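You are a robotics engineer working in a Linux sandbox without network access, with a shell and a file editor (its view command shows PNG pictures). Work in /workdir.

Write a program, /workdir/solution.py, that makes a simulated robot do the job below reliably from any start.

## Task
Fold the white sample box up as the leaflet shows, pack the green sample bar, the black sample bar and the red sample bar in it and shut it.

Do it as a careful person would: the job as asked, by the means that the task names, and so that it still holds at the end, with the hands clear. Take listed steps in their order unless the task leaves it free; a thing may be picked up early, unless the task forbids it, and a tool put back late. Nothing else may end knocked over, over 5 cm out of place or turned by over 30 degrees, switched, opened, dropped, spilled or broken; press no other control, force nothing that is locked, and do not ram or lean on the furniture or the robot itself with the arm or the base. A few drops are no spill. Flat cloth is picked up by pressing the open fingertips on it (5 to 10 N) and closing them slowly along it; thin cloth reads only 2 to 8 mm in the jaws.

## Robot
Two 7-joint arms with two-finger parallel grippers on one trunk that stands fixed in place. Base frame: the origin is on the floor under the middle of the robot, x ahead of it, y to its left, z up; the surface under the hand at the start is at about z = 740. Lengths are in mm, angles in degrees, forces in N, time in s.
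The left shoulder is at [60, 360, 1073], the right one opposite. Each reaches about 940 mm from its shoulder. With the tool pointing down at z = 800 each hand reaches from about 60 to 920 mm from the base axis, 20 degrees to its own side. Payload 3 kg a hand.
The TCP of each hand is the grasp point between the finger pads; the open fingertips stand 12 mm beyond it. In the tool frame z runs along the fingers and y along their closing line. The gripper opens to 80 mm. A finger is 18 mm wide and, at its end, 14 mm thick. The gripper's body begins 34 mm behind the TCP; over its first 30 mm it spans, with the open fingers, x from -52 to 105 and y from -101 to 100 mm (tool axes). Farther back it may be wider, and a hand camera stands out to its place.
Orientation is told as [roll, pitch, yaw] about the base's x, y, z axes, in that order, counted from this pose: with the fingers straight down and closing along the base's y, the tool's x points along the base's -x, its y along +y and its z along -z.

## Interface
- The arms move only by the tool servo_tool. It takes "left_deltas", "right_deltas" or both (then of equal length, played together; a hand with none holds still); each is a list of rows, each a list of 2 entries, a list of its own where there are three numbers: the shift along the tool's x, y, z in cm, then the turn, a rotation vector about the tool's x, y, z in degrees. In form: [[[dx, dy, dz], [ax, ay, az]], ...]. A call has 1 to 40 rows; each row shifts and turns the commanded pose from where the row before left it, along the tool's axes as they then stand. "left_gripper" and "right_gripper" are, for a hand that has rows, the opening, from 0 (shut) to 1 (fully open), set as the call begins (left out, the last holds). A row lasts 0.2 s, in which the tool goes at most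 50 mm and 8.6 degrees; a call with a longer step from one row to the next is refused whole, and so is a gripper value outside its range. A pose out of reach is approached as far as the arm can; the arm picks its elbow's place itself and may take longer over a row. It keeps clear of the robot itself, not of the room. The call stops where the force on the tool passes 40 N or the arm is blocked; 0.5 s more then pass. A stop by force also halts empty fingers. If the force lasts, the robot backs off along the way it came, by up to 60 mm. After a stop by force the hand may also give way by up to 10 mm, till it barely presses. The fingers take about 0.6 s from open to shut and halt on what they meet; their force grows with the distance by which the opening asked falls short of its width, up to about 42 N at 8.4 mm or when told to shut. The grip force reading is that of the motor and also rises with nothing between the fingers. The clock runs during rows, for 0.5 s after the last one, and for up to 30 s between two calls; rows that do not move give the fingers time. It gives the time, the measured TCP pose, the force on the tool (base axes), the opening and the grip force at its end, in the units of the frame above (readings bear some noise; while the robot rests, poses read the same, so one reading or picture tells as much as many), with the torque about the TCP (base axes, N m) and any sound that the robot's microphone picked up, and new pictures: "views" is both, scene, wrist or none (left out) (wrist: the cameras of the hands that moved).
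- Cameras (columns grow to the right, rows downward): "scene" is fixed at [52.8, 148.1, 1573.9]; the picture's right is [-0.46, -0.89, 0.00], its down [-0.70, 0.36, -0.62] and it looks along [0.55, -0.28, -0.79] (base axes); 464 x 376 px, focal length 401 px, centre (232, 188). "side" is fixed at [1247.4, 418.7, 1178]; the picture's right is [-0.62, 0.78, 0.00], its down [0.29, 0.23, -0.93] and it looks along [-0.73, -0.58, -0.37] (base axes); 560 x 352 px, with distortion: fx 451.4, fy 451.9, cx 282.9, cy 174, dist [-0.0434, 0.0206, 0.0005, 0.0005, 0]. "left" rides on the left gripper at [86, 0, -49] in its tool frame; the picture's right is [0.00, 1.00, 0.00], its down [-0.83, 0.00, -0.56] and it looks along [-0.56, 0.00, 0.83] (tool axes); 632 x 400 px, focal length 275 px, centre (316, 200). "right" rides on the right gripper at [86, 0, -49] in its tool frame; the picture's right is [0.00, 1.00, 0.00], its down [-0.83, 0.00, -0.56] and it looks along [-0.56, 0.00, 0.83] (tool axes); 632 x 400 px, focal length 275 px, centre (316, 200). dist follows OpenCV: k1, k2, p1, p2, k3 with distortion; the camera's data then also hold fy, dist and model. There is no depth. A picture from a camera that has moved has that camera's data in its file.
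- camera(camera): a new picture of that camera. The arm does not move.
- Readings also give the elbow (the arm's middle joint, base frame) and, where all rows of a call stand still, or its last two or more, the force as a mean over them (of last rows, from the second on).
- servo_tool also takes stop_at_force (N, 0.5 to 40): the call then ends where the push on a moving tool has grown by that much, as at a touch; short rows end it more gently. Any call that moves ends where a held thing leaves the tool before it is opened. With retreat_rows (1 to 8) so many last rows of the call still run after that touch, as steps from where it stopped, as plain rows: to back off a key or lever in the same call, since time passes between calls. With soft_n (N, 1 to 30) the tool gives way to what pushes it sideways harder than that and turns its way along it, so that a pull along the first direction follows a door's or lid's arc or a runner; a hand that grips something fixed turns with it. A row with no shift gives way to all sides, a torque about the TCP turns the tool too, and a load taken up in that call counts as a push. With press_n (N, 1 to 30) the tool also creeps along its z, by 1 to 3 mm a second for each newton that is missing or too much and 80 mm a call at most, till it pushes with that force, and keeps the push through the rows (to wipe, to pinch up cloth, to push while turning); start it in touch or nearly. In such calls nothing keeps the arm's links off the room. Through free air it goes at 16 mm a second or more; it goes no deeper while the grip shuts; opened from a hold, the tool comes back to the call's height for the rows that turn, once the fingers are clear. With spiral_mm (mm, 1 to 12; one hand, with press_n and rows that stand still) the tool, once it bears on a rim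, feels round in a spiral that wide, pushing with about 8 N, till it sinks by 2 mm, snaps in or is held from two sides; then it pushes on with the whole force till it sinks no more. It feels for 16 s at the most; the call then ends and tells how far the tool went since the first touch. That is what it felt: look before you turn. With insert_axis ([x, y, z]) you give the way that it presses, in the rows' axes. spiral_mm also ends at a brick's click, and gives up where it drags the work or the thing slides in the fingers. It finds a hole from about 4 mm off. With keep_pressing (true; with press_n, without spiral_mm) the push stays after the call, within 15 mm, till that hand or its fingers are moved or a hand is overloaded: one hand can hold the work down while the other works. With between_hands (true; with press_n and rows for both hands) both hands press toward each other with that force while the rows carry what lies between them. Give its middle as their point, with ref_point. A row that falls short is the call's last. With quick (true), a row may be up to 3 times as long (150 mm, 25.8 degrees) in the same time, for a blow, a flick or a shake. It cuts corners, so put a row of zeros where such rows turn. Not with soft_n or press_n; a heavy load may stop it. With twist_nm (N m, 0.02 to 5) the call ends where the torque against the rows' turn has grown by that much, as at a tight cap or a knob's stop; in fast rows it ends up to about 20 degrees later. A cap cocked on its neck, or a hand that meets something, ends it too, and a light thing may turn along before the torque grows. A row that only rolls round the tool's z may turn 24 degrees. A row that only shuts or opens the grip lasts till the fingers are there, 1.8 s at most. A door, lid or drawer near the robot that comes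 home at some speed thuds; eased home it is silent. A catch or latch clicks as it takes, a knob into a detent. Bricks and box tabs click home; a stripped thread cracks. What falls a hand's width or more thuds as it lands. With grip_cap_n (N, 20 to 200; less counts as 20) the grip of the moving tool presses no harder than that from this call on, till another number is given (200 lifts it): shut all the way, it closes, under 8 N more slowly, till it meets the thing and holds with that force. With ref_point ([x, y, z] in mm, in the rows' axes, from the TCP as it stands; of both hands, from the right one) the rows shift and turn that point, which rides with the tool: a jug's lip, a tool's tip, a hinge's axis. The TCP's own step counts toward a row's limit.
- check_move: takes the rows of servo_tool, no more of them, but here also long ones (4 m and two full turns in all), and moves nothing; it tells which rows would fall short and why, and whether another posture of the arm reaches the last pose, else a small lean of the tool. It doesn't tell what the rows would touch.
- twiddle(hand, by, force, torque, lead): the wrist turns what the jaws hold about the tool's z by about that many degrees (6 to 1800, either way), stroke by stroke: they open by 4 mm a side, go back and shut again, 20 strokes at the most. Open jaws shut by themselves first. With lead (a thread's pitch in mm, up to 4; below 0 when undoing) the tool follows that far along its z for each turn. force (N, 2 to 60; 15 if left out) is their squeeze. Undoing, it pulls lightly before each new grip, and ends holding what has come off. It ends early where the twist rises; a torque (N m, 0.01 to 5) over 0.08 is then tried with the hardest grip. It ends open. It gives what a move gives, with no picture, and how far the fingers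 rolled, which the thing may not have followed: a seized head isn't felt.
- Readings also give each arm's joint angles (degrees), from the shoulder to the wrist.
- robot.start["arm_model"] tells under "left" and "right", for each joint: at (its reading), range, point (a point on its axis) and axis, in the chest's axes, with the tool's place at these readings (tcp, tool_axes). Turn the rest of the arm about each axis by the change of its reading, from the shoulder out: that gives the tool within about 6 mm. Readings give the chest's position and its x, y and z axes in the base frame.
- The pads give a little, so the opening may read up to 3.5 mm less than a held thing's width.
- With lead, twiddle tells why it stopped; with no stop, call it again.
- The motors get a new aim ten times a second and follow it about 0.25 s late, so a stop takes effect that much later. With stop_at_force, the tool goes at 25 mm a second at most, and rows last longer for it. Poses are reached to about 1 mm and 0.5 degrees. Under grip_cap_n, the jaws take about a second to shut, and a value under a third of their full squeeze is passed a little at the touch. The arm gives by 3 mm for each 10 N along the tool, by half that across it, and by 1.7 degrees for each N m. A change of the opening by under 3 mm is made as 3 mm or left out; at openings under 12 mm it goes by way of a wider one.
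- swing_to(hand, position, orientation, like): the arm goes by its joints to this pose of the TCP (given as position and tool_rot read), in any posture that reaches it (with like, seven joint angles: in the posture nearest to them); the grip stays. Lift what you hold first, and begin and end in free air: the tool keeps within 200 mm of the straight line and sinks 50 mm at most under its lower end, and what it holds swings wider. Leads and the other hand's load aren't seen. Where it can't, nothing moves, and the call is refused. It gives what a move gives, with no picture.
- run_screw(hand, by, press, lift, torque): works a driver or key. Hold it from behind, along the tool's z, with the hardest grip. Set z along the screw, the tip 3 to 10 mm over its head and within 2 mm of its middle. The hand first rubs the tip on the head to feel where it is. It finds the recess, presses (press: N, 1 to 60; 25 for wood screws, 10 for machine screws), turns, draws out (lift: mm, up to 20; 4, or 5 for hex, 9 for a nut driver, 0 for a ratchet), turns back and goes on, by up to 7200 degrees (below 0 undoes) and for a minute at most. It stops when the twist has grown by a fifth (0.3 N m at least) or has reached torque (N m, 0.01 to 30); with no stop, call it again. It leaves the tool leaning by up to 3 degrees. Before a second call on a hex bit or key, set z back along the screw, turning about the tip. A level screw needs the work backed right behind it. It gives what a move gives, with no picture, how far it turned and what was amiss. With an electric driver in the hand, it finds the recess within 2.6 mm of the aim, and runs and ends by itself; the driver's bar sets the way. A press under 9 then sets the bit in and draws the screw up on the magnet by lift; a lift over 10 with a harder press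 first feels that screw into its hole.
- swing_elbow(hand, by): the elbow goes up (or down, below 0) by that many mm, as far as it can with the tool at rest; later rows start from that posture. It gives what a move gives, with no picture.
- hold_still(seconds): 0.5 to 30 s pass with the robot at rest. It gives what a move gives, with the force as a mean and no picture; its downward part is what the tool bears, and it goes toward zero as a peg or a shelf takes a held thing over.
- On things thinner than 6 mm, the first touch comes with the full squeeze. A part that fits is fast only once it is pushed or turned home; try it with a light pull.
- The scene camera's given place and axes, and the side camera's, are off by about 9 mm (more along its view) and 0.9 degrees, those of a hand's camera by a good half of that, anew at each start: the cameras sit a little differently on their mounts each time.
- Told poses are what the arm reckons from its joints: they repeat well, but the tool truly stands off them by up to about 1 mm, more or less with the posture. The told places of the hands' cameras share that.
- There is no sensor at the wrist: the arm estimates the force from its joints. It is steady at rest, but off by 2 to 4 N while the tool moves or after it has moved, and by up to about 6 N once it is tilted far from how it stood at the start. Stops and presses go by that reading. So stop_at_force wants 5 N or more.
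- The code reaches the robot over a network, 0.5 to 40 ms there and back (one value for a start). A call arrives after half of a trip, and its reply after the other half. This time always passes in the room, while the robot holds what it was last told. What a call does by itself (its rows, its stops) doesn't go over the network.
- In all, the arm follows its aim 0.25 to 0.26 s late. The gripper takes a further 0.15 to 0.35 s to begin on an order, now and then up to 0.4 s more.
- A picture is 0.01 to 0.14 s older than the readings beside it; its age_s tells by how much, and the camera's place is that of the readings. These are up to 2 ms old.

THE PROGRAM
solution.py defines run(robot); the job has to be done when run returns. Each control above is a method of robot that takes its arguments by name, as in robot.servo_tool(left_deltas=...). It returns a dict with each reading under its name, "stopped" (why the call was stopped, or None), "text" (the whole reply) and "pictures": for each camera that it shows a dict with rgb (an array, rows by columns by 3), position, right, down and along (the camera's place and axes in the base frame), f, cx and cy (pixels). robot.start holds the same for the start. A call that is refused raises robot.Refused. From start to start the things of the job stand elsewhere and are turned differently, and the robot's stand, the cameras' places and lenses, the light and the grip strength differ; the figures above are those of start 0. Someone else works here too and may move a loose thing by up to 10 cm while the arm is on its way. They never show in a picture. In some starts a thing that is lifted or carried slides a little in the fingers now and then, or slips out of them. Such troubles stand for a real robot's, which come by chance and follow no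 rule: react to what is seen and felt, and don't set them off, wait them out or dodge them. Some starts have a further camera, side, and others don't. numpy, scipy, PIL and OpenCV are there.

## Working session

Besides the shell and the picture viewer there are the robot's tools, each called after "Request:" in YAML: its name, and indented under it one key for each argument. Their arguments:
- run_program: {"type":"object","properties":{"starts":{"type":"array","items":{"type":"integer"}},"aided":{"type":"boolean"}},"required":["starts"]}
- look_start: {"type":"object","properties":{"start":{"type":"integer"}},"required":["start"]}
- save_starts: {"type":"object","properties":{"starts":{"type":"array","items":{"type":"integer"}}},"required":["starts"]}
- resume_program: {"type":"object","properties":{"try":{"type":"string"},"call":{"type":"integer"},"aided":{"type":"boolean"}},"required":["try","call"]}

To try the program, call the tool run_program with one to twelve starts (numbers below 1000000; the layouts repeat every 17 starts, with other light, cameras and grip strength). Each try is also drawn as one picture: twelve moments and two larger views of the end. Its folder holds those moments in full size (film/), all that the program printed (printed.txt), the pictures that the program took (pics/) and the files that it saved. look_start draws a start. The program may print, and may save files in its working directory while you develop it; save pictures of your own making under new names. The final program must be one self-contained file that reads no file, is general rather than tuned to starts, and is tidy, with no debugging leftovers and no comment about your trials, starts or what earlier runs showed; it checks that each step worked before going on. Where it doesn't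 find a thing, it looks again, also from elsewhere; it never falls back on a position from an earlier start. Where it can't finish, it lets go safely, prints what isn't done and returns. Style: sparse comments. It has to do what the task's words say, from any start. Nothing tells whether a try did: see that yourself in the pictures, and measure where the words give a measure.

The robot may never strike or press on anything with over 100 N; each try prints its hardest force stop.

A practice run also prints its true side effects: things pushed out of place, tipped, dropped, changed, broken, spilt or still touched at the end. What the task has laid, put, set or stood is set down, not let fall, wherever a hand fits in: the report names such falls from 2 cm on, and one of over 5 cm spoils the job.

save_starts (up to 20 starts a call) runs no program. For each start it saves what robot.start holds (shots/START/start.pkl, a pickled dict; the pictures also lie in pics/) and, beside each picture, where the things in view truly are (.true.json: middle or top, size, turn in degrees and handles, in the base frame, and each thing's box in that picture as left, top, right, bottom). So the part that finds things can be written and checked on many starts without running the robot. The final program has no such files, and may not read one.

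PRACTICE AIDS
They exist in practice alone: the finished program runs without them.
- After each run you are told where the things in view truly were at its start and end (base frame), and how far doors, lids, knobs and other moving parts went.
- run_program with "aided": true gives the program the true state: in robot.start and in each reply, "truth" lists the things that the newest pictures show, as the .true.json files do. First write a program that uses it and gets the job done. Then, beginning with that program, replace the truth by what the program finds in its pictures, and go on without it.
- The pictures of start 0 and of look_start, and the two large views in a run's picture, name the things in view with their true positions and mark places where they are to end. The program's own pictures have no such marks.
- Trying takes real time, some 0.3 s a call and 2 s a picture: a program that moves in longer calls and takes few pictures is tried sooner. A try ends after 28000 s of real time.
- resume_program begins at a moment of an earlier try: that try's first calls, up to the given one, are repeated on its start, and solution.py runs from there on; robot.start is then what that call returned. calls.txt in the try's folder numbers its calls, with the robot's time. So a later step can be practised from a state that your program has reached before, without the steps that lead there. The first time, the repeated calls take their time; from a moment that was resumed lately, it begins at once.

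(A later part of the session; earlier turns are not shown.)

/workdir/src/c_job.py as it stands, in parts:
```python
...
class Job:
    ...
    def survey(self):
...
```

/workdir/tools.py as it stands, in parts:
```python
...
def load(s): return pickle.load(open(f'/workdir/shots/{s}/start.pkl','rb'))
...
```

```bash
cd /workdir && cat src/b_eyes.py
```

```text
def mirrored(half):
    return half + [(u, -v) for u, v in half[::-1]]


def strip(u0, u1, v):
    return mirrored([(u0, v), (u1, v)])


# Each panel of the flat blank: parent, a point on its crease, the way it extends, its outline.
PANELS = {
    'base': (None, None, None, strip(-BASE_U, BASE_U, BASE_V)),
    'front': ('base', (BASE_U, 0), 0, strip(BASE_U, 120, 96.5)),
    'top': ('front', (120, 0), 0, strip(120, 126.5, 94)),
    'inner': ('top', (126.5, 0), 0, mirrored([(126.5, 94), (168, 91.5)])),
    'back': ('base', (-BASE_U, 0), 180, strip(-BASE_U, -120, 96.5)),
    'lid': ('back', (-120, 0), 180, strip(-120, -262.5, LID_V)),
    'flap': ('lid', (-262.5, 0), 180, mirrored([(-262.5, 88.5), (-299, 77)])),
}
for _s in HANDS:
    for _part, _parent, _crease, _heading, _shape in (
            (('side', _s), 'base', (0, BASE_V), 90, [(-74, 96.5), (74, 96.5), (74, 140), (-74, 140)]),
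            (('ear', _s, 1), ('side', _s), (74, 0), 0, [(74, 99), (129.5, 99), (129.5, 128.5), (109, 138.5), (74, 138.5)]),
            (('ear', _s, -1), ('side', _s), (-74, 0), 180, [(-74, 99), (-124.5, 99), (-124.5, 128.5), (-104, 138.5), (-74, 138.5)]),
            (('wing', _s), 'lid', (0, LID_V), 90,
             [(-124, 92), (-130, 104), (-142, 115.5), (-163, 127.5), (-244, 128), (-259, 92)])):
        PANELS[_part] = (_parent, (_crease[0], _s * _crease[1]), _s * _heading, [(u, _s * v) for u, v in _shape])
HINGES = [part for part in PANELS if part != 'base']
LEAFLET = np.array([(x, y, z) for x in (-211, 211) for y, z in ((0, 3), (-151, 265))], float)


def prism(outline_, height):
    return np.array([(u, v, z) for z in (0, height) for u, v in outline_], float)


SLABS = {part: prism(panel[3], CARD) for part, panel in PANELS.items()}
BRICK = prism(strip(-BAR[0] / 2, BAR[0] / 2, BAR[1] / 2), BAR[2])


def box_solids(angle):
    """The corners of every panel in the box frame, folded by these hinge angles."""
    placed = {'base': (np.eye(3), np.zeros(3))}
    for part in HINGES:
        parent, crease, heading, _ = PANELS[part]
        turn, point = rz(heading) @ ry(-angle[part]) @ rz(-heading), vec(*crease, CARD / 2)
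        axes, origin = placed[parent]
        placed[part] = axes @ turn, origin + axes @ (point - turn @ point)
    return [SLABS[part] @ axes.T + origin for part, (axes, origin) in placed.items()]


class Picture:
    """One view of a hand camera, with its colours taken relative to the table's wood."""

    ROWS = 268  # the fingers show below this row
    WOOD = vec(-0.16, -0.33, -0.57)  # log colour of the wood against white card

    def __init__(self, shot, mount, cast):
        self.mount = mount
        self.position = np.array(shot['position'], float)
        self.axes = np.stack([shot['right'], shot['down'], shot['along']], 1)
        self.lens = vec(shot['f'], shot.get('fy', shot['f'])), vec(shot['cx'], shot['cy']) - 0.5
        self.dist = shot.get('dist')
        log = np.log(np.asarray(shot['rgb'])[:self.ROWS].astype(np.float32) + 4)
        warm, mid = log[..., 0] - log[..., 2], log[..., 1] - log[..., 2]
        wood = (warm > 0.25) & (mid > 0.35 * warm) & (mid < 0.8 * warm) & (log[..., 0] > 4.2)
        self.white = np.median(log[wood], 0) - self.WOOD if wood.sum() > 3000 else cast
        self.colour = cv2.GaussianBlur(log - self.white.astype(np.float32), (0, 0), 0.8)
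        red, green, blue = np.moveaxis(self.colour, -1, 0)
        self.light, self.warm, self.green = (red + green + blue) / 3, red - blue, green - (red + blue) / 2
        self.tones = np.dstack([self.light, 3 * self.warm, 3 * self.green])
        self.wood = (soft(self.warm, 0.15, 0.3) * soft(self.warm, 0.75, 0.6) * soft(self.green, -0.07, -0.02)
                     * soft(self.green, 0.16, 0.1) * soft(self.light, -1.4, -1.1))
        grey = soft(np.abs(self.warm) + np.abs(self.green), 0.3, 0.17)
        self.card = grey * (soft(self.light, -0.6, -0.3) + soft(self.light, -1.3, -0.9)) - 1
        self.marble = {'green': soft(self.green, 0.13, 0.22) * soft(np.abs(self.warm + 0.2), 0.45, 0.3),
                       'black': grey * soft(self.light, -0.65, -0.9),
                       'red': soft(self.green, -0.09, -0.18) * soft(self.warm, 0.15, 0.3)}

    def eye(self):
        return self.position + self.axes @ self.mount[:3], self.axes @ about(self.mount[3:])

    def project(self, points):
        position, axes = self.eye()
        local = (points - position) @ axes
        xy = local[..., :2] / np.maximum(local[..., 2:], 20)
        if self.dist is not None:
            k1, k2, _, _, k3 = self.dist
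            r2 = np.minimum((xy ** 2).sum(-1, keepdims=True), 2.5)
            xy = xy * (1 + r2 * (k1 + r2 * (k2 + r2 * k3)))
        return xy * self.lens[0] + self.lens[1]

    def sees(self, pixels, margin=0):
        return ((pixels >= margin) & (pixels <= np.array(self.light.shape[::-1]) - 1 - margin)).all(-1)

    def pick(self, image, pixels):
        """Nearest pixel values; 0 outside the picture."""
        index = np.clip(np.rint(pixels), 0, np.array(image.shape[1::-1]) - 1).astype(int)
        return image[index[..., 1], index[..., 0]] * self.sees(pixels)

    def draw(self, solids):
        """Paints convex solids far to near. Returns the map of their numbers and their outlines' corners."""
        position, _ = self.eye()
        numbers, hulls = np.zeros(self.light.shape, np.uint8), {}
        middles = np.array([solid.mean(0) for solid in solids])
        for k in np.argsort(3 * middles[:, 2] - np.linalg.norm(middles - position, axis=1)):
            pixels = self.project(solids[k]).astype(np.float32)
            hulls[k] = cv2.convexHull(pixels, returnPoints=False)[:, 0]
            cv2.fillConvexPoly(numbers, np.rint(pixels[hulls[k]] * 8).astype(np.int32), int(k) + 1, shift=3)
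        return numbers, hulls

    def edges(self, solids, spacing=4):
        """Points along the visible outlines of solids."""
        numbers, hulls = self.draw(solids)
        first = np.cumsum([0] + [len(solid) for solid in solids])
        a, b, owner = (np.concatenate(column) for column in zip(*[
            (first[k] + hull, first[k] + np.roll(hull, -1), np.full(len(hull), k)) for k, hull in hulls.items()]))
        corners = np.vstack(solids)
        d = self.project(corners[b]) - self.project(corners[a])
        length = np.linalg.norm(d, axis=1)
        count = np.minimum(length / spacing, 120).astype(int)
        line = np.repeat(np.arange(len(a)), count)
        t = (np.arange(len(line)) - np.repeat(np.cumsum(count) - count, count) + 0.5) / count[line]
        points = Edges(self, a[line], b[line], t, (d[line] / length[line, None]) @ [[0, -1], [1, 0]], owner[line])
        pixels = points.pixels(corners)
        points.behind = self.pick(numbers, pixels + 2.5 * points.normal).astype(int) - 1
        shown = self.pick(numbers, pixels - points.normal) == points.owner + 1
        return numbers, points.only(shown & self.sees(pixels, 3) & (points.behind != points.owner))


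class Edges:
    """Points on a model's outlines in one picture, each between two of the model's corners."""

    def __init__(self, picture, a, b, t, normal, owner, behind=None):
        self.picture, self.a, self.b, self.t, self.normal, self.owner, self.behind = picture, a, b, t, normal, owner, behind

    def only(self, keep):
        return Edges(self.picture, *[x[keep] for x in (self.a, self.b, self.t, self.normal, self.owner, self.behind)])

    def pixels(self, corners):
        return self.picture.project(corners[self.a] + (corners[self.b] - corners[self.a]) * self.t[:, None])

    def contrast(self, corners, reach):
        """The change of tone across each point, at whole pixel offsets up to `reach`."""
        at = self.pixels(corners)[:, None] + self.normal[:, None] * np.arange(-reach - 1, reach + 2)[:, None]
        at = at.astype(np.float32)
        tones = cv2.remap(self.picture.tones, at[..., 0], at[..., 1], cv2.INTER_LINEAR, borderMode=cv2.BORDER_REPLICATE)
        return np.linalg.norm(tones[:, 2:] - tones[:, :-2], axis=-1)

    def match(self, corners, reach):
        """Where the picture has its edge near each point, and how far that can be trusted."""
        contrast = self.contrast(corners, reach + 1)
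        offsets = np.arange(-reach, reach + 1)
        peak = (contrast[:, 1:-1] >= contrast[:, :-2]) & (contrast[:, 1:-1] >= contrast[:, 2:])
        strength = peak * np.minimum(contrast[:, 1:-1], 0.6)
        best = np.argmax(strength * (1 - 0.5 * np.abs(offsets) / reach), 1)
        rows = np.arange(len(best))
        low, mid, high = (contrast[rows, best + k] for k in range(3))
        offset = offsets[best] + np.clip(0.5 * (high - low) / np.maximum(2 * mid - low - high, 1e-3), -0.5, 0.5)
        return self.pixels(corners) + self.normal * offset[:, None], soft(strength[rows, best], 0.1, 0.45)


def soft(x, zero, one):
    return np.clip((x - zero) / (one - zero), 0, 1)


def refine(pictures, model, values, spread, reaches=(6, 3, 2)):
    """Fits a model's free outlines to the pictures' edges.

    `model` turns values into solids; `spread` is how far each value is expected to be off.
    Returns the values and the share of the outline that lies on an edge.
    """
    values = expected = np.array(values, float)
    share = 0.0
    for reach in reaches:
        solids = model(values)
        found = [edges.only(edges.behind < 0) for edges in (picture.edges(solids)[1] for picture in pictures)]
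        found = [(edges, *edges.match(np.vstack(solids), reach)) for edges in found if len(edges.t)]
        if not found:
            return values, 0.0

        def misses(values):
            corners = np.vstack(model(values))
            return np.concatenate([((edges.pixels(corners) - target) * edges.normal).sum(1) for edges, target, _ in found])

        trust = np.concatenate([weight for _, _, weight in found])
        values = expected + spread * least_squares(
            lambda x: np.r_[misses(expected + spread * x) * trust, x], (values - expected) / spread,
            loss='soft_l1' if reach > 2 else 'cauchy', f_scale=0.25 * reach + 0.2, max_nfev=12, xtol=1e-4, ftol=1e-4).x
        share = np.mean((np.abs(misses(values)) < 1.3) & (trust > 0.2))
    return values, share


def search(pictures, terms, places, yaws):
    """Scores frames on a grid; `terms` pair points of the frame with a map of each picture.

    Returns the frames at the best places, best first.
    """
    places = np.c_[places, np.zeros(len(places))]
    scores = np.zeros((len(yaws), len(places)))
    for points, of in terms:
        maps = [cv2.GaussianBlur(of(picture).astype(np.float32), (0, 0), 1.2) for picture in pictures]
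        for i, yaw in enumerate(yaws):
            world = Frame(0, 0, yaw).world(points) + places[:, None]
            scores[i] += sum(picture.pick(image, picture.project(world)).mean(1) for picture, image in zip(pictures, maps))
    best, left = [], scores.max(0)
    while len(best) < 4 and np.isfinite(left).any():
        k = left.argmax()
        best.append(Frame(*places[k, :2], yaws[scores[:, k].argmax()]))
        left[np.linalg.norm(places - places[k], axis=1) < 35] = -np.inf
    return best


def grid(xs, ys):
    return np.array([(x, y) for x in xs for y in ys], float)


def place_rigid(pictures, solids, frame, reaches, rise=1e-3):
    values, share = refine(pictures, lambda p: [Frame(*p).world(solid) for solid in solids],
                           (*frame.xy, frame.yaw, frame.z), vec(20, 20, 10, rise), reaches)
    return Frame(*values), share


def around(value, span, step):
    return np.arange(value - span, value + span + step / 2, step)


class Eyes:
    def __init__(self, robot):
        self.robot = robot
        self.mounts = {h: np.zeros(6) for h in HANDS}
        self.white = {h: np.log(vec(190, 190, 190)) for h in HANDS}

    def picture(self, h):
        picture = Picture(self.robot.camera(camera=HANDS[h])['pictures'][HANDS[h]], self.mounts[h], self.white[h])
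        self.white[h] = picture.white
        return picture

    @staticmethod
    def box_terms(angle):
        solids = box_solids(angle)
        inside = np.vstack([(0.8 * solid + 0.2 * solid.mean(0))[:len(solid) // 2] for solid in solids])
        ring = np.array([(*(solid[k, :2] + d), 0) for solid in solids for k in range(len(solid) // 2)
                         for d in ((18, 0), (-18, 0), (0, 18), (0, -18))])
        hulls = [cv2.convexHull(solid[:, :2].astype(np.float32)) for solid in solids]
        clear = [max(cv2.pointPolygonTest(hull, tuple(p[:2]), True) for hull in hulls) < -12 for p in ring]
        return [(inside, lambda picture: picture.card), (ring[clear], lambda picture: -picture.card)]

    def find_box(self, pictures, angle):
        terms = self.box_terms(angle)
        box = search(pictures, terms, grid(range(380, 780, 20), range(-400, 200, 20)), range(-90, 91, 8))[0]
        box = search(pictures, terms, box.xy + grid(around(0, 24, 6), around(0, 24, 6)), around(box.yaw, 10, 2))[0]
        return place_rigid(pictures, box_solids(angle), box, (10, 8, 6))[0]

    def calibrate(self, pictures, box):
        """Finds how the cameras sit on their mounts from several views of the flat blank."""
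        solids = box_solids(dict.fromkeys(HINGES, 0))

        def model(values):
            self.mounts[1][:], self.mounts[-1][:] = values[3:9], values[9:]
            return [Frame(*values[:3]).world(solid) for solid in solids]

        values, share = refine(pictures, model, np.r_[box.xy, box.yaw, np.zeros(12)],
                               np.r_[20, 20, 5, [4, 4, 9, 0.5, 0.5, 0.5] * 2], (12, 9, 6, 3, 2))
        model(values)
        self.share = share
        return Frame(*values[:3]) if share > 0.6 else None

    @staticmethod
    def table_edge(pictures, point, across, along):
        """The outermost place where the wood ends; a view from outside also shows the table's side."""
        found = []
        for picture in pictures:
            inner, outer = (picture.project(np.array([[(*point(a + d, b), TABLE) for b in along] for a in across], float))
                            for d in np.array([-1, 1]) * (across[1] - across[0]) * 2)
            step = (picture.pick(picture.wood, inner) - picture.pick(picture.wood, outer)) * picture.sees(inner) * picture.sees(outer)
            score = np.convolve(step.mean(1), np.ones(5) / 5, 'same')
            if score.max() > 0.25:
                found.append(score.argmax())
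        return across[int(np.percentile(found, 30))] if found else None

    def table_edges(self, pictures):
        left = self.table_edge(pictures, lambda y, x: (x, y), range(-100, 300, 2), range(300, 850, 10))
        near = left and self.table_edge(pictures, lambda x, y: (x, y), range(400, 100, -2), range(left - 300, left, 10))
        return left, near

    @staticmethod
    def find_leaflets(pictures):
        """The leaflets that stand on the table; each frame lies under the middle of one's lower edge."""
        face = np.array([(x, -0.58 * z, z) for x in (-195, -170, -100, 0, 100, 170, 195) for z in (14, 40)])
        table = np.array([(x, 14, 0) for x in range(-200, 201, 50)] + [(x, y, 0) for x in (-226, 226) for y in (0, -12, -24)])
        terms = [(face, lambda picture: picture.card), (table, lambda picture: picture.wood)]
        leaflets = []
        for xs in (range(400, 800, 12), range(900, 1300, 12)):
            guess = search(pictures, terms, grid(xs, range(-600, -100, 10)), range(-24, 25, 4))[0]
            leaflet, share = place_rigid(pictures, [LEAFLET], guess, (12, 8, 4, 2))
            if share > 0.4:
                leaflets.append(leaflet)
            Eyes.log = getattr(Eyes, 'log', []) + [(leaflet.xy, round(leaflet.yaw), round(share, 2))]
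        return leaflets

    @staticmethod
    def bar_fit(pictures, name, guess, reaches):
        """Fits a bar near a guess; rates the fit by its edges and its colour."""
        bar, share = place_rigid(pictures, [BRICK], guess, reaches, 6 if len(pictures) > 1 else 1e-3)
        top = bar.world(np.c_[grid(np.linspace(-39, 39, 9), np.linspace(-16, 16, 5)), np.full(45, BAR[2])])
        pixels = [(picture, picture.project(top)) for picture in pictures]
        colour = np.max([picture.pick(picture.marble[name], at) for picture, at in pixels], 0).mean()
        wood = np.max([picture.pick(picture.wood, at).mean() for picture, at in pixels])
        return bar, share, colour - wood

    def find_bar(self, pictures, name, left_edge):
        top = np.c_[grid((-38, -30, -10, 10, 30, 38), (-15, 0, 15)), np.full(18, BAR[2])]
        ring = np.array([(x, y, 12) for x in (-30, 0, 30) for y in (-33, 33)] + [(x, y, 12) for x in (-56, 56) for y in (-10, 10)])
        places = grid(range(350, 1050, 6), range(-550, int(left_edge), 6))
        middles = np.c_[places, np.full(len(places), TABLE + BAR[2])]
        places = places[np.max([picture.pick(picture.marble[name], picture.project(middles)) for picture in pictures], 0) > 0.5]
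        if not len(places):
            return None
        terms = [(top, lambda picture: picture.marble[name]), (ring, lambda picture: -0.6 * picture.marble[name])]
        fits = [self.bar_fit(pictures, name, guess, (6, 3, 2)) for guess in search(pictures, terms, places, range(0, 180, 10))]
        fits.sort(key=lambda fit: -fit[1] - fit[2])
        self.fits = fits
        bar, share, colour = fits[0]
        return bar if share > 0.65 and colour > 0.55 else None
```

```bash
cd /workdir && cat vt.py t1.py tools.py src/b_stub.py src/z_survey.py dry2.py; ls runs | tail -12; ls v | head -50
```

```text
import pickle,time,numpy as np,cv2
from tools import sheet
G={}; exec(''.join(open(f'/workdir/src/{f}.py').read() for f in ('a_base','b_eyes','c_job')),G); globals().update({k:v for k,v in G.items() if k[0]!='_'})
np.set_printoptions(precision=1,suppress=True,linewidth=200)
class R:
    def camera(s,camera): return {'pictures':{camera:s.shot}}
def pics(E,shots):
    out=[]
    for c in shots: E.robot.shot=c; p=E.picture(c['hand']); p.rgb=c['rgb']; out.append(p)
    return out
def overlay(p,solids,k=2,col=(255,0,0),im=None):
    im=cv2.resize(p.rgb[:290],None,fx=k,fy=k,interpolation=cv2.INTER_CUBIC) if im is None else im; _,e=p.edges(solids,5)
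    for q,b in zip(e.pixels(np.vstack(solids)),e.behind): cv2.circle(im,tuple(np.rint((q+.5)*k-.5).astype(int)),1,col if b<0 else (0,0,255),-1)
    return im
NAMES={'front':'front wall','top':'wall top','inner':'inner wall','back':'back wall','lid':'lid','flap':'lid flap'}
for s_,n in ((1,'right'),(-1,'left')): NAMES.update({('side',s_):n+' side',('wing',s_):n+' lid wing',('ear',s_,1):n+' front ear',('ear',s_,-1):n+' back ear'})
def truebox(T):
    "box frame from the pivots/centres of the truth"
    b=T['white sample box']; c=np.array(b['centre'][:2]); d=[]
    for a,z in (('right side','left side'),('right front ear','left front ear'),('right back ear','left back ear')):
        a,z=(T.get('white sample box '+k) for k in (a,z))
        if a and z and abs(a['now']-z['now'])<20: d.append(np.array(a['pivot'][:2])-z['pivot'][:2])
    yaw=bearing(np.sum(d,0))-90 if d else b['yaw']-90
    return Frame(*c,np.clip(yaw,b['yaw']-90.5,b['yaw']-89.5))
from vt import *
flat=dict.fromkeys(HINGES,0); ims=[]
for s in (1,12,7,9,3,15):
    o,T=pickle.load(open(f'runs/038_start{s}/survey.pkl','rb')); E=Eyes(R()); P=[pics(E,v) for v in o]; t=truebox(T); t0=time.time()
    A=P[0]+P[1]+P[2]; c=E.calibrate(A,E.find_box(P[0],flat)); left,near=E.table_edges(A); Eyes.log=[]; L=E.find_leaflets(A+P[4])
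    l=T['sample box leaflet']; l=Frame(*l['centre'][:2],l['yaw']+180)
    print(s,c.xy-t.xy,round(c.yaw-t.yaw,1),round(E.share,2),'edges',left,near,'leaf',l.world((0,96.5,0))[:2],round(wrap(l.yaw)),Eyes.log,round(time.time()-t0,1))
    for V in (P[0],P[3],P[4]):
        print('   ',end='')
        for k in SLOTS:
            E.fits=[]; b=E.find_bar(V,k,left); tb=T[k+' sample bar']
            print(k[0],b and (np.r_[b.xy-tb['centre'][:2],b.z,wrap(b.yaw-tb['yaw']-90,180)]),' '.join(f'{f[1]:.2f}/{f[2]:.2f}' for f in E.fits[:2]),end=' | ')
        print()
    im=None
    for l in L: im=overlay(P[4][0],[l.world(LEAFLET)],1,im=im)
    ims.append(im); im=None
    for l in L: im=overlay(P[4][1],[l.world(LEAFLET)],1,im=im)
    ims.append(im)
sheet(ims,2,'v/a.png',.8)
import pickle, numpy as np, cv2, json
from PIL import Image
def load(s): return pickle.load(open(f'/workdir/shots/{s}/start.pkl','rb'))
def truth(s):
    out={}
    import glob
    for f in sorted(glob.glob(f'/workdir/shots/{s}/pics/*.true.json')):
        for t in json.load(open(f))['things']: out[t['name']]=t
    return out
def sheet(ims,cols,path,scale=1):
    h=max(i.shape[0] for i in ims); w=max(i.shape[1] for i in ims)
    rows=(len(ims)+cols-1)//cols
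    S=np.zeros((rows*h,cols*w,3),np.uint8)
    for k,i in enumerate(ims):
        S[k//cols*h:k//cols*h+i.shape[0],k%cols*w:k%cols*w+i.shape[1]]=i
    if scale!=1: S=cv2.resize(S,None,fx=scale,fy=scale,interpolation=cv2.INTER_CUBIC if scale>1 else cv2.INTER_AREA)
    Image.fromarray(S).save(path)
def pic(path):
    c=json.load(open(path[:-4]+'.json')); c={k:(np.array(v) if isinstance(v,list) else v) for k,v in c.items()}
    c['rgb']=np.array(Image.open(path).convert('RGB')); return c
def proj(c,P):
    d=np.asarray(P,float)-c['position']; z=d@c['along']; x=d@c['right']/z; y=d@c['down']/z
    if 'dist' in c:
        k1,k2,p1,p2,k3=c['dist']; r=x*x+y*y; g=1+k1*r+k2*r*r+k3*r**3
        x,y=x*g+2*p1*x*y+p2*(r+2*x*x),y*g+p1*(r+2*y*y)+2*p2*x*y
    return np.stack([c['cx']+c['f']*x,c['cy']+c.get('fy',c['f'])*y],-1),z
def ortho(c,o,yaw,ur,vr,res,z):
    # image: up = +u, left = +v
    u=np.arange(ur[1],ur[0],-res); v=np.arange(vr[1],vr[0],-res)
    U,V=np.meshgrid(u,v,indexing='ij'); a=np.radians(yaw)
    P=np.stack([o[0]+U*np.cos(a)-V*np.sin(a),o[1]+U*np.sin(a)+V*np.cos(a),U*0+z],-1)
    q,d=proj(c,P); q=(q-.5).astype(np.float32); q[d<0]=-10
    return cv2.remap(c['rgb'],q[...,0],q[...,1],cv2.INTER_CUBIC)

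HINGES=[('side',1),('side',-1)]+[('ear',s,f) for s in (1,-1) for f in (1,-1)]+['front','top','inner','back','lid','flap',('wing',1),('wing',-1)]
class Eyes:
    def __init__(s,robot): s.robot=robot

def run(robot):
    import pickle
    job=Job(robot); T={}; out=[]
    def picture(h):
        r=robot.camera(camera=HANDS[h]); T.update({t['name']:t for t in r['truth']}); return dict(r['pictures'][HANDS[h]],hand=h)
    job.eyes.picture=picture
    job.arms.move({h:[job.arms.raised(h,380)] for h in HANDS},grip=0)
    out.append(job.overview()); b=T['white sample box']; over=Frame(520,b['centre'][1])
    out+=[job.view(over,120,150,330,180),job.view(over,-120,150,330,0),job.view(Frame(*b['centre'][:2]),-50,135,280),job.overview(640)]
    pickle.dump((out,T),open('survey.pkl','wb')); print(round(job.arms.reading['time']))
"kinematic dry run of src: python dry2.py starts margin"
import sys,json,numpy as np,geo,arm,traceback
from tools import load,truth
from scipy.spatial.transform import Rotation as Rot
G={}; exec(''.join(open(f'src/{f}.py').read() for f in ('a_base','b_stub','c_job')),G); globals().update({k:v for k,v in G.items() if k[0]!='_'})
MARGIN=int(sys.argv[2]) if len(sys.argv)>2 else 8
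geo.pts.__defaults__=(14,)
KEY={'front':'fw','top':'wt','inner':'iw','back':'bw','lid':'lid','flap':'lf'}
for s_,n in ((1,'r'),(-1,'l')): KEY.update({('side',s_):n+'s',('wing',s_):n+'lw',('ear',s_,1):n+'fe',('ear',s_,-1):n+'be'})
class Fake:
    class Refused(Exception): pass
    def __init__(s,n):
        s.start=load(n); s.r=dict(s.start); s.T=truth(n); s.t=0; s.calls=0; s.g={1:80,-1:80}; s.worst={}
        s.p={h:(np.array(s.r[HANDS[h]+'_position']),Rot.from_euler('xyz',s.r[HANDS[h]+'_tool_rot'],degrees=True).as_matrix()@DOWN) for h in HANDS}
        l=s.T['sample box leaflet']; s.leaf=Frame(*l['centre'][:2],l['yaw']+180)
    def reply(s):
        s.calls+=1
        for h,(p,R) in s.p.items():
            s.r[HANDS[h]+'_position']=p; s.r[HANDS[h]+'_tool_rot']=Rot.from_matrix(R@DOWN).as_euler('xyz',degrees=True)
            f=s.where()[0]
            s.r[HANDS[h]+'_grip_width']=s.g[h] or (40 if f=='carry_bar' else 9 if f in('pinch_front',) else 0)
        s.r['text']=''; return dict(s.r)
    def where(s):
        st=[f for f in traceback.extract_stack() if f.filename=='<string>' and f.name not in('go','move','servo','grip','step','work','<lambda>','run','lean')]
        return (st[-1].name,st[-1].lineno-NB) if st else ('',0)
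    def hold_still(s,seconds): s.t+=seconds; return s.reply()
    def servo_tool(s,**k):
        hs=[h for h in HANDS if HANDS[h]+'_deltas' in k]; n=len(k[HANDS[hs[0]]+'_deltas']); assert 1<=n<=40; s.t+=.5
        for h in hs:
            if HANDS[h]+'_gripper' in k: s.g[h]=80*k[HANDS[h]+'_gripper']; assert 0<=s.g[h]<=80
        for i in range(n):
            d=0
            for h in hs:
                a,b=map(np.array,k[HANDS[h]+'_deltas'][i]); p,R=s.p[h]; assert np.linalg.norm(a)<=5 and np.linalg.norm(b)<=8.6,(a,b,s.where())
                s.p[h]=p+R@a*10,R@about(b); d=max(d,np.linalg.norm(a)*10)
            s.t+=max(.2,d/25 if 'stop_at_force' in k else 0)
            if i%3==1 or i==n-1: s.check(hs,i%6==1 or i==n-1)
        return s.reply()
    def note(s,kind,val,what,lim):
        if val<lim:
            key=(s.job.doing[-12:],kind); what=(what,*s.where())
            if key not in s.worst or val<s.worst[key][0]: s.worst[key]=(round(val),what)
    def check(s,hs,full):
        d=geo.handhand(s.p[1],s.g[1],s.p[-1],s.g[-1]); s.note('hh',*d,MARGIN)
        for h in hs:
            p,R=s.p[h]
            for k,P in geo.cloud(s.g[h]).items():
                Q=s.leaf.local(P@R.T+p); a=np.array([0,-169,265.])/314; w=Q-[0,96,0]; t=np.clip(w@a,0,314)
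                d=np.linalg.norm(w-t[:,None]*a-np.c_[np.clip(w[:,0],-210,210),0*t,0*t],axis=1).min(); s.note('leaf',d,k,25)
            b=s.job.box
            if b is not None and p[2]<1000:
                c,e=geo.handcard(b.local(p),b.axes.T@R,s.g[h],{KEY[k]:v for k,v in s.job.angle.items()},-2000); s.note('card',*c,min(MARGIN,4)); s.job.doing.startswith('raising') or s.note('table',*e,MARGIN)
        if full:
            Q={}
            for h in HANDS:
                if h in hs or h not in s.Q: s.Q[h]=arm.nominal(HANDS[h],*s.p[h])
                Q[h],e=s.Q[h]; s.note('reach',-e,(h,Q[h].round().tolist()),-.5); s.note('j6',Q[h][5],h,-12)
            for a in arm.armarm(Q[1],Q[-1]): 'flap' in s.job.doing or s.note('arm',a[0],a[1:],185 if 'fore' in a else 135)
    Q={}
NB=len((open('src/a_base.py').read()+open('src/b_stub.py').read()).splitlines())
def lean(s,dirs,force,first,limit):
    s.move({h:[shifted(s.aim[h],d*(5 if d[2] else min(first,5)))] for h,d in dirs.items()},rest=8); return first+7 if first>2 else 4
Arms.lean=lean; Arms.straighten=lambda s,h:None
mv=Arms.move
def move(s,*a,**k): mv(s,*a,**k); return bool(k.get('feel'))
Arms.move=move
for n in map(int,sys.argv[1].split(',')):
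    r=Fake(n); job=r.job=Job(r); T=r.T; b=T['white sample box']; box0=Frame(*b['centre'][:2],b['yaw']-90)
    bars={k:Frame(*T[k+' sample bar']['centre'][:2],T[k+' sample bar']['yaw']+90) for k in SLOTS}
    E=job.eyes; E.picture=lambda *a:None; E.find_box=lambda *a:box0; E.calibrate=lambda *a:box0; E.table_edges=lambda p:json.load(open('edges.json'))[str(n)]
    E.read_box=lambda p,box,angle,bars:(box,angle); E.find_bar=lambda p,name,near=None:bars[name]
    def wrap_(name,after):
        f=getattr(job,name)
        def g(*a): out=f(*a); after(out,*a); return out
        setattr(job,name,g)
    at=lambda v:Frame(*job.box.world((-3,v,0))[:2],0,3)
    wrap_('carry_bar',lambda o,h,k:bars.update({k:at(SLOTS[k])})); wrap_('spread',lambda o,*a:bars.update(green=at(60),black=at(-60)))
    wrap_('free_spot',lambda o,k,bar:(bars.update({k:Frame(*o,bar.yaw)}),print('  slide',k,bar.xy,o)))
    wrap_('seat_tabs',lambda o:setattr(job,'locked',True))
    job.doing='survey'; job.work()
    print('start',n,'time',round(r.t),'calls',r.calls)
    for k,v in r.worst.items(): print('  ',k,v)
032_start0
033_start0
034_start0
035_start0
036_start0
037_start0
038_start1
038_start12
038_start15
038_start3
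038_start7
038_start9
a.png
b.png
c.png
d1.txt
d2.txt
```

View /workdir/start0/pics/000_scene.png

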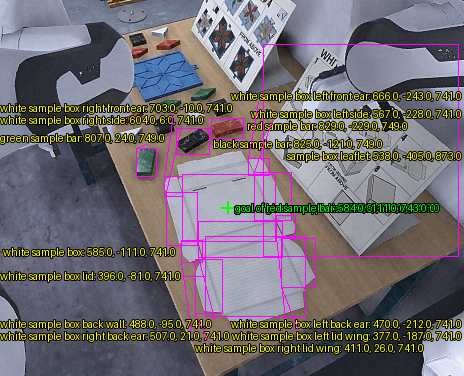

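View /workdir/start0/pics/000_side.png

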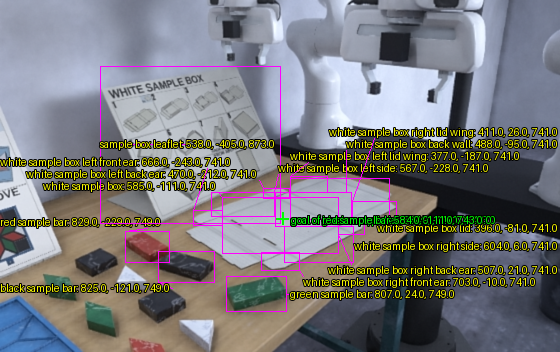

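```bash
cd /workdir && python -c "
import pickle
o,T=pickle.load(open('runs/038_start1/survey.pkl','rb'))
for k,v in T.items(): print(k,{a:b for a,b in v.items() if a!='name'})
print(o[0][0].keys())
"; grep -n "def onflap" -A14 lib.py; grep -n "def state\|def show\|def st(" -A14 lib.py | head -60; cat last.sh; cat edges.json
```

```text
white sample box {'centre': [611.0, -184.0, 741.0], 'size': [193.0, 153.0, 3.0], 'yaw': 89.0, 'tilt': 0, 'foot_top_z': [740.0, 743.0]}
green sample bar {'centre': [806.0, -3.0, 749.0], 'size': [40.0, 85.0, 18.0], 'yaw': 75.0, 'tilt': 0, 'foot_top_z': [740.0, 758.0]}
white sample box inside {'top': [609.0, -184.0, 743.0], 'size': [166.0, 116.0], 'yaw': 89.0}
black sample bar {'centre': [852.0, -123.0, 749.0], 'size': [40.0, 85.0, 18.0], 'yaw': -3.0, 'tilt': 0, 'foot_top_z': [740.0, 758.0]}
red sample bar {'centre': [846.0, -342.0, 749.0], 'size': [40.0, 85.0, 18.0], 'yaw': 179.0, 'tilt': 0, 'foot_top_z': [740.0, 758.0]}
sample box leaflet {'centre': [564.0, -428.0, 873.0], 'size': [420.0, 193.0, 265.0], 'yaw': 173.0, 'tilt': 0, 'foot_top_z': [740.0, 1005.0]}
white sample box left back ear {'centre': [511.0, -300.0, 741.0], 'handles': [[493.0, -291.0, 741.0]], 'moves': 'turns', 'axis': [0.02, 1.0, 0.0], 'pivot': [536.0, -301.0, 741.0], 'now': 0.0, 'shut_open': [90.0, 0.0]}
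white sample box left side {'centre': [609.0, -302.0, 741.0], 'moves': 'turns', 'axis': [-1.0, 0.02, 0.0], 'pivot': [609.0, -280.0, 741.0], 'now': 0.0, 'shut_open': [90.0, 0.0]}
white sample box left lid wing {'centre': [415.0, -288.0, 741.0], 'handles': [[405.0, -299.0, 741.0]], 'moves': 'turns', 'axis': [-1.0, 0.02, 0.0], 'pivot': [418.0, -272.0, 741.0], 'now': 0.0, 'shut_open': [90.0, 0.0]}
white sample box back wall {'centre': [513.0, -182.0, 741.0], 'moves': 'turns', 'axis': [0.02, 1.0, 0.0], 'pivot': [534.0, -182.0, 741.0], 'now': -0.0, 'shut_open': [90.0, 0.0]}
white sample box lid {'centre': [420.0, -180.0, 741.0], 'moves': 'turns', 'axis': [0.02, 1.0, 0.0], 'pivot': [491.0, -182.0, 741.0], 'now': 0.0, 'shut_open': [90.0, 0.0]}
white sample box right back ear {'centre': [516.0, -64.0, 741.0], 'handles': [[498.0, -68.0, 741.0]], 'moves': 'turns', 'axis': [0.02, 1.0, 0.0], 'pivot': [540.0, -64.0, 741.0], 'now': 0.0, 'shut_open': [90.0, 0.0]}
white sample box left front ear {'centre': [709.0, -304.0, 741.0], 'handles': [[730.0, -295.0, 741.0]], 'moves': 'turns', 'axis': [-0.02, -1.0, 0.0], 'pivot': [682.0, -304.0, 741.0], 'now': -0.0, 'shut_open': [90.0, 0.0]}
white sample box right side {'centre': [613.0, -66.0, 741.0], 'moves': 'turns', 'axis': [1.0, -0.02, 0.0], 'pivot': [613.0, -87.0, 741.0], 'now': 0.0, 'shut_open': [90.0, 0.0]}
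white sample box right lid wing {'centre': [419.0, -72.0, 741.0], 'handles': [[410.0, -61.0, 741.0]], 'moves': 'turns', 'axis': [1.0, -0.02, 0.0], 'pivot': [421.0, -88.0, 741.0], 'now': 0.0, 'shut_open': [90.0, 0.0]}
white sample box front wall {'centre': [709.0, -186.0, 741.0], 'moves': 'turns', 'axis': [-0.02, -1.0, 0.0], 'pivot': [688.0, -185.0, 741.0], 'now': -0.0, 'shut_open': [90.0, 0.0]}
white sample box right front ear {'centre': [714.0, -68.0, 741.0], 'handles': [[734.0, -72.0, 741.0]], 'moves': 'turns', 'axis': [-0.02, -1.0, 0.0], 'pivot': [686.0, -66.0, 741.0], 'now': -0.0, 'shut_open': [90.0, 0.0]}
white sample box wall top {'centre': [734.0, -186.0, 741.0], 'moves': 'turns', 'axis': [-0.02, -1.0, 0.0], 'pivot': [731.0, -186.0, 741.0], 'now': -0.0, 'shut_open': [90.0, 0.0]}
white sample box inner wall {'centre': [759.0, -187.0, 741.0], 'handles': [[772.0, -187.0, 741.0]], 'moves': 'turns', 'axis': [-0.02, -1.0, 0.0], 'pivot': [737.0, -186.0, 741.0], 'now': 0.0, 'shut_open': [90.0, 0.0]}
white sample box lid flap {'centre': [331.0, -178.0, 741.0], 'handles': [[322.0, -178.0, 741.0]], 'moves': 'turns', 'axis': [0.02, 1.0, 0.0], 'pivot': [349.0, -179.0, 741.0], 'now': 0.0, 'shut_open': [90.0, 0.0]}
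dict_keys(['position', 'right', 'down', 'along', 'f', 'cx', 'cy', 'age_s', 'rgb', 'hand'])
330:def onflap(b,t,phi,d,gap=0,tilt=35):
331-    u,z=lidpt(90,t-90,142.5); c,n=cs(t+phi)
332-    return b.P((u-d*c-(10.5+gap)*n,0,z+d*n-(10.5+gap)*c),ry(tilt)@rz(180),(0,0,3))
333-
334-def onwing(b,s,a,c,v,r=105,d=7,lean=30,tau=0):
335-    u,z=lidpt(a,c,r,-d)
336-    return b.P((u,s*(v+9),z),ry(tau)@along(s,lean),(0,7*s,3))
337-def carry(b,*keys,step=8):
338-    for s0,s1 in zip(keys,keys[1:]):
339-        s0,s1=vec(*s0),vec(*s1); n=int(np.linalg.norm(onwing(b,1,*s0)[0]-onwing(b,1,*s1)[0])/step)+2
340-        r=b.call({H[s]:[onwing(b,s,*(s0+(s1-s0)*t)) for t in np.linspace(0,1,n)] for s in H}); b.state(bw=s1[0],lid=s1[1]); b.log(f'to {s1}'); b.ang('side')
341-        if r['stopped']: raise SystemExit
342-def show(b,c='side'): q=b.quiet; b.quiet=False; b.ang(c); b.quiet=q
68:    def state(s,**k): pass
69-    def swivel(s,h):
70-        p,R=s.meas(h); d=(p-R[:,2]*210)[:2]-vec(60,360 if h==L else -360); e=vec(*s.last[h+'_elbow'][:2])-vec(60,360 if h==L else -360)
71-        return (d[0]*e[1]-d[1]*e[0])/np.linalg.norm(d)
72-    def elbows(s,lim=50):
73-        for h in (L,Rt):
74-            if abs(s.swivel(h))>lim:
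75-                a=s.swivel(h); t=s.last['time']; s.n+=1; r=s.take(s.r.swing_elbow(hand=h,by=250))
76-                s.quiet or print('elbow',h,round(a),round(s.swivel(h)),round(s.last['time']-t,1),s.last[h+'_joint angles'],(s.meas(h)[0]-s.cmd[h][0]).round(1)); s.cmd[h]=s.meas(h)
77-    def lean_in(s,h,d,force,first,limit=22):
78-        "advance along d until the push reaches force"
79-        f0=s.force(h); p,R=s.cmd[h]; t=first
80-        while True:
81-            r=s.go(h,(p+d*t,R),v=5,still=2); f=(f0-s.force(h))@d
82-            if r['stopped']: raise SystemExit
--
342:def show(b,c='side'): q=b.quiet; b.quiet=False; b.ang(c); b.quiet=q
cat $(ls -d /workdir/runs/* | tail -1)/printed.txt
{"0": [104.0, 228.0], "1": [44.0, 204.0], "2": [36.0, 216.0], "3": [12.0, 240.0], "4": [24.0, 288.0], "5": [100.0, 232.0], "6": [148.0, 272.0], "7": [140.0, 272.0], "8": [144.0, 240.0], "9": [104.0, 240.0], "10": [128.0, 212.0], "11": [140.0, 288.0], "12": [40.0, 208.0], "13": [160.0, 264.0], "14": [44.0, 212.0], "15": [100.0, 252.0], "16": [156.0, 260.0]}
```

```bash
cd /workdir && tail -60 dev37.py; cat runs/037_start0/printed.txt | tail -50
```

```text
def pack2(b,name,v):
    h=-1; W=H[h]
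    for attempt in range(3):
        c,yaw=bar(b,name)
        if np.linalg.norm(c-vec(60,360*h))>782: k=1 if c[1]>0 else -1; fetch(b,k,c); k>0 and b.go(L,rest(b,1)); c,yaw=bar(b,name); print(c,yaw)
        psi=20+(yaw-110)%180; G=lambda z:W_((*c,z),rz(psi))
        b.go(W,[G(90),G(35)],g=62,v=25); r=b.go(W,G(4),stop_at_force=12)
        b.go(W,G(4),g=0,still=5); b.log('grip')
        D=lambda z,v=v:b.P((-3,v,z),rz(180))
        r=b.go(W,[G(58),D(58),D(22)],v=20); b.log('carried')
        if r['stopped']: print(r['stopped']); b.go(W,[up(b,h),rest(b,h)],g=62); continue
        r=b.go(W,D(6),stop_at_force=7); b.log('down')
        b.go(W,b.cmd[W],g=47,still=4); b.go(W,D(65),g=47,v=20); break
    if v<0:
        b.go(W,D(65,0),g=0,still=3); b.go(W,D(30,0),v=15); b.go(W,D(8,0),stop_at_force=10); b.go(W,D(8,0),g=52,still=5); b.go(W,D(65,0),g=44,v=20)
    b.go(W,rest(b,h)); b.ang('scene'); print(b.B.T@(vec(*b.truth[name+' sample bar']['centre'])-b.o),b.truth[name+' sample bar']['yaw'])
def tucks(b):
    pose=pinch(b,1,55,20,18); tuck(b,-1); unpinch(b,1,pose)
    b.both({H[k]:[up(b,k),park(b,k,u=-120)] for k in H}); b.elbows(); b.ang('side'); b.frame()
    pose=pinch(b,-1,-55,20,18); tuck(b,1); b.state(rbe=90,lbe=90)
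    b.go(L,rest(b,1)); home(b,1,rest(b,1)); unpinch(b,-1,pose)
def backwall(b):
    pose=pinch(b,-1,0,0,14); swing(b,-1,pose,(520,-5),-90)
    b.go(L,[level(b,-320,100),level(b,-300,-28),level(b,-238,-28)],g=0,v=25)
    sweep(b,(0,0,118,93,17),(0,0,118,93,0),(14,6,118,93,0),(45,8,119,93,0),(88,8,121,88,0)); b.wait(4)
    sweep(b,(88,8,121,88,0),(44,0,120,93,5),(44,0,120,93,40),step=18)
    b.go(L,[level(b,-300,150),rest(b,1)],v=20); b.state(bw=50); home(b,1,rest(b,1))
    swing(b,-1,pose,(545,-5),0); unpinch(b,-1,pose); b.go(Rt,rest(b,-1)); b.ang('side'); b.frame()
def onflap(b,t,phi,d,gap=0,tilt=35):
    u,z=lidpt(90,t-90,142.5); c,n=cs(t+phi)
    return b.P((u-d*c-(10.5+gap)*n,0,z+d*n-(10.5+gap)*c),ry(tilt)@rz(180),(0,0,3))

def onwing(b,s,a,c,v,r=105,d=7,lean=30,tau=0):
    u,z=lidpt(a,c,r,-d)
    return b.P((u,s*(v+9),z),ry(tau)@along(s,lean),(0,7*s,3))
def carry(b,*keys,step=8):
    for s0,s1 in zip(keys,keys[1:]):
        s0,s1=vec(*s0),vec(*s1); n=int(np.linalg.norm(onwing(b,1,*s0)[0]-onwing(b,1,*s1)[0])/step)+2
        r=b.call({H[s]:[onwing(b,s,*(s0+(s1-s0)*t)) for t in np.linspace(0,1,n)] for s in H}); b.state(bw=s1[0],lid=s1[1]); b.log(f'to {s1}'); b.ang('side')
        if r['stopped']: raise SystemExit
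def show(b,c='side'): q=b.quiet; b.quiet=False; b.ang(c); b.quiet=q
def run(robot):
    b=Bot(robot); b.resume(34,'m'); b.state(rs=88,ls=88,rfe=90,lfe=90,rbe=90,lbe=90,fw=90,wt=80,iw=100,lf=94,llw=49,rlw=49,bw=37); b.quiet=True
    for n,v in (('green',41),('black',-41),('red',0)): pack2(b,n,v)
    home(b,-1,rest(b,-1)); home(b,1,rest(b,1)); b.ang('side'); b.frame(); b.mark('o'); b.quiet=False
    a=29
    K=lambda s,v:onwing(b,s,a,0,v,105,7,38)
    b.both({H[s]:[(K(s,140)[0]+vec(0,0,100),K(s,140)[1]),K(s,140)] for s in H},g={L:0,Rt:0},v=20)
    carry(b,(a,0,140,105,7,38,0),(a,0,104,105,7,38,0),(60,3,104,105,7,35,0),(90,10,104,106,7,30,0))
    carry(b,(90,10,104,106,7,30,0),(90,10,96,106,7,30,0),(90,10,88.5,106,7,30,0),step=2); b.state(llw=90,rlw=90)
    carry(b,(90,10,88.5,106,7,30,0),(90,35,88.5,107,7,30,22),(90,50,88.5,107,7,30,30),(90,70,88.5,107,7,30,30)); b.mark('p')
    carry(b,(90,70,88.5,107,7,30,30),(90,70,110,107,7,30,30),step=4); b.wait(3); b.ang('side')
    b.both({H[s]:(b.cmd[H[s]][0]+vec(0,0,110),b.cmd[H[s]][1]) for s in H},v=20); b.go(Rt,rest(b,-1)); b.ang('side')
    c=b.truth['lid'].get('now',70); a=b.truth['back wall'].get('now',90)
    if c>50 and a>70:
        b.go(L,[b.P((20,100,190),ry(-10)),behind(b,a,c,115,15,30)],v=20)
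        sweep(b,(a,c,115,15,30),(90,80,116,10,0),(90,90,118,5,0)); print(b.lean_in(L,vec(0,0,-1),10,2)); b.ang('side'); b.wait(6)
        p,R=b.cmd[L]
        for dz in (16,100): b.go(L,(p+vec(0,0,dz),R),v=8); b.ang('side')
        b.wait(20); b.ang('side')
   ! 281 stopped in row 4 (left hand): the force on the tool changed by as much as was asked; the commanded pose now lies on the row's line, as far along as the tool got
[751.  24.] -118.0
   ! 291 stopped in row 1 (right hand): the force on the tool changed by as much as was asked; the commanded pose now lies on the row's line, as far along as the tool go
[-2.7 41.  12. ] -91.0
   ! 298 stopped in row 5 (right hand): the force on the tool changed by as much as was asked; the commanded pose now lies on the row's line, as far along as the tool go
[ 794. -122.] -166.0
   ! 306 stopped in row 12 (right hand): the held thing left the tool; the commanded pose is now the measured one
stopped in row 12 (right hand): the held thing left the tool; the commanded pose is now the measured one
[ -3.9 -61.1  12. ] -91.0
[ 286.7 -152.     9. ] -4.0
MARK o call 335
337 to [ 29.   0. 104. 105.   7.  38.   0.] L[-209.9  107.3   71.2] F[1 3 1] g0 e-14 R[-209.8 -109.    72. ] F[-1 -1  0] g0 e32
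      [546.0, -5.0, 741.0] 89.0 0 bw=39 iw=97 lbe=91 llw=49 ls=89 lf=94 rbe=91 rlw=48 rs=89 wt=82
339 to [ 60.   3. 104. 105.   7.  35.   0.] L[-146.7  107.2  127.6] F[-1  2  0] g0 e-17 R[-146.9 -109.   128.1] F[-2 -1  0] g0 e16
      [545.0, -5.0, 741.0] 90.0 0 bw=62 iw=97 lbe=91 llw=49 ls=89 lid=2 lf=94 rbe=91 rlw=49 rs=89 wt=82
341 to [ 90.  10. 104. 106.   7.  30.   0.] L[-58.6 107.9 140. ] F[-3  1  1] g0 e-5 R[ -58.5 -108.9  140.4] F[-3 -4  0] g0 e26
      [552.0, -6.0, 741.0] 90.0 0 bw=91 iw=97 lbe=91 llw=49 ls=89 lid=9 lf=94 rbe=91 rlw=49 rs=89 wt=82
343 to [ 90.  10.  96. 106.   7.  30.   0.] L[-57.  102.5 139.9] F[ 0 10  0] g0 e-4 R[ -57.6 -104.4  140.5] F[ -3 -10  -1] g0 e26
      [553.0, -6.0, 741.0] 90.0 0 bw=90 iw=97 lbe=91 llw=70 ls=89 lid=8 lf=94 rbe=91 rlw=74 rs=89 wt=82
345 to [ 90.   10.   88.5 106.    7.   30.    0. ] L[-56.3  99.6 140. ] F[ 0 19  1] g0 e-4 R[ -56.9 -101.1  140.5] F[ -3 -18  -1] g0 e26
      [555.0, -6.0, 741.0] 89.0 0 bw=91 iw=97 lbe=91 llw=84 ls=89 lid=8 lf=94 rbe=91 rlw=85 rs=89 wt=82
347 to [ 90.   35.   88.5 107.    7.   30.   22. ] L[-16.4  99.5 125.3] F[ 1 18  4] g0 e9 R[ -16.3 -101.1  125.7] F[ -1 -17   3] g0 e43
      [557.0, -6.0, 741.0] 89.0 0 bw=89 iw=97 lbe=91 llw=85 ls=89 lid=35 lf=94 rbe=91 rlw=85 rs=89 wt=82
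349 to [ 90.   50.   88.5 107.    7.   30.   30. ] L[  2.3  99.6 105.8] F[ 2 19  2] g0 e14 R[   2.  -100.9  106.1] F[ -2 -17   2] g0 e48
      [556.0, -6.0, 741.0] 89.0 0 bw=88 iw=97 lbe=91 llw=86 ls=89 lid=53 lf=94 rbe=91 rlw=86 rs=89 wt=82
351 to [ 90.   70.   88.5 107.    7.   30.   30. ] L[19.1 99.4 72.5] F[ 1 18  2] g0 e15 R[  18.8 -101.2   72.4] F[  0 -15   1] g0 e51
      [556.0, -6.0, 741.0] 89.0 0 fw=89 iw=97 lbe=91 llw=87 ls=89 lid=73 lf=94 rbe=91 rlw=87 rs=89 wt=82
MARK p call 352
353 to [ 90.  70. 110. 107.   7.  30.  30.] L[ 16.8 114.2  72.2] F[0 1 0] g0 e15 R[  16.  -115.    72.3] F[-1 -1  0] g0 e51
      [555.0, -6.0, 741.0] 89.0 0 fw=89 iw=97 lbe=91 llw=87 ls=89 lid=73 lf=94 rbe=91 rlw=87 rs=89 wt=82
      [555.0, -6.0, 741.0] 89.0 0 fw=89 iw=97 lbe=91 llw=87 ls=89 lid=73 lf=94 rbe=91 rlw=87 rs=89 wt=82
      [555.0, -6.0, 741.0] 89.0 0 bw=88 fw=89 iw=97 llw=87 lid=73 lf=94 rbe=91 rlw=87 rs=89 wt=82
361 to [ 90.  80. 116.  10.   0.] L[38.  -0.6 72.6] F[-4  2 12] g0 e-5 R[  77.2 -219.1  200.8] F[-2 -1 -1] g0 e34
      [555.0, -6.0, 741.0] 89.0 0 bw=91 fw=89 iw=96 lbe=91 llw=87 ls=89 lid=75 lf=95 rlw=87 rs=89 wt=84
363 to [ 90.  90. 118.   5.   0.] L[41.9 -0.6 48.2] F[-3  1  3] g0 e2 R[  77.4 -219.2  200.6] F[-2  0  0] g0 e34
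      [557.0, -7.0, 741.0] 89.0 0 bw=91 fw=89 iw=94 llw=87 ls=89 lid=89 lf=94 rbe=91 rlw=87 rs=89 wt=85
(np.float64(10.5), np.float64(9.7))
      [557.0, -7.0, 741.0] 89.0 0 bw=91 fw=89 iw=94 llw=87 ls=89 lid=92 lf=94 rbe=91 rlw=87 rs=89 wt=85
      [558.0, -7.0, 741.0] 89.0 0 bw=91 fw=89 iw=94 llw=87 ls=89 lid=92 lf=94 rbe=91 rlw=87 rs=89 wt=85
      [558.0, -7.0, 741.0] 89.0 0 bw=91 fw=89 iw=94 llw=87 ls=89 lid=92 lf=94 rbe=91 rlw=87 rs=89 wt=85
      [558.0, -7.0, 741.0] 89.0 0 bw=91 fw=89 iw=94 llw=87 ls=89 lid=92 lf=94 rbe=91 rlw=87 rs=89 wt=85
```

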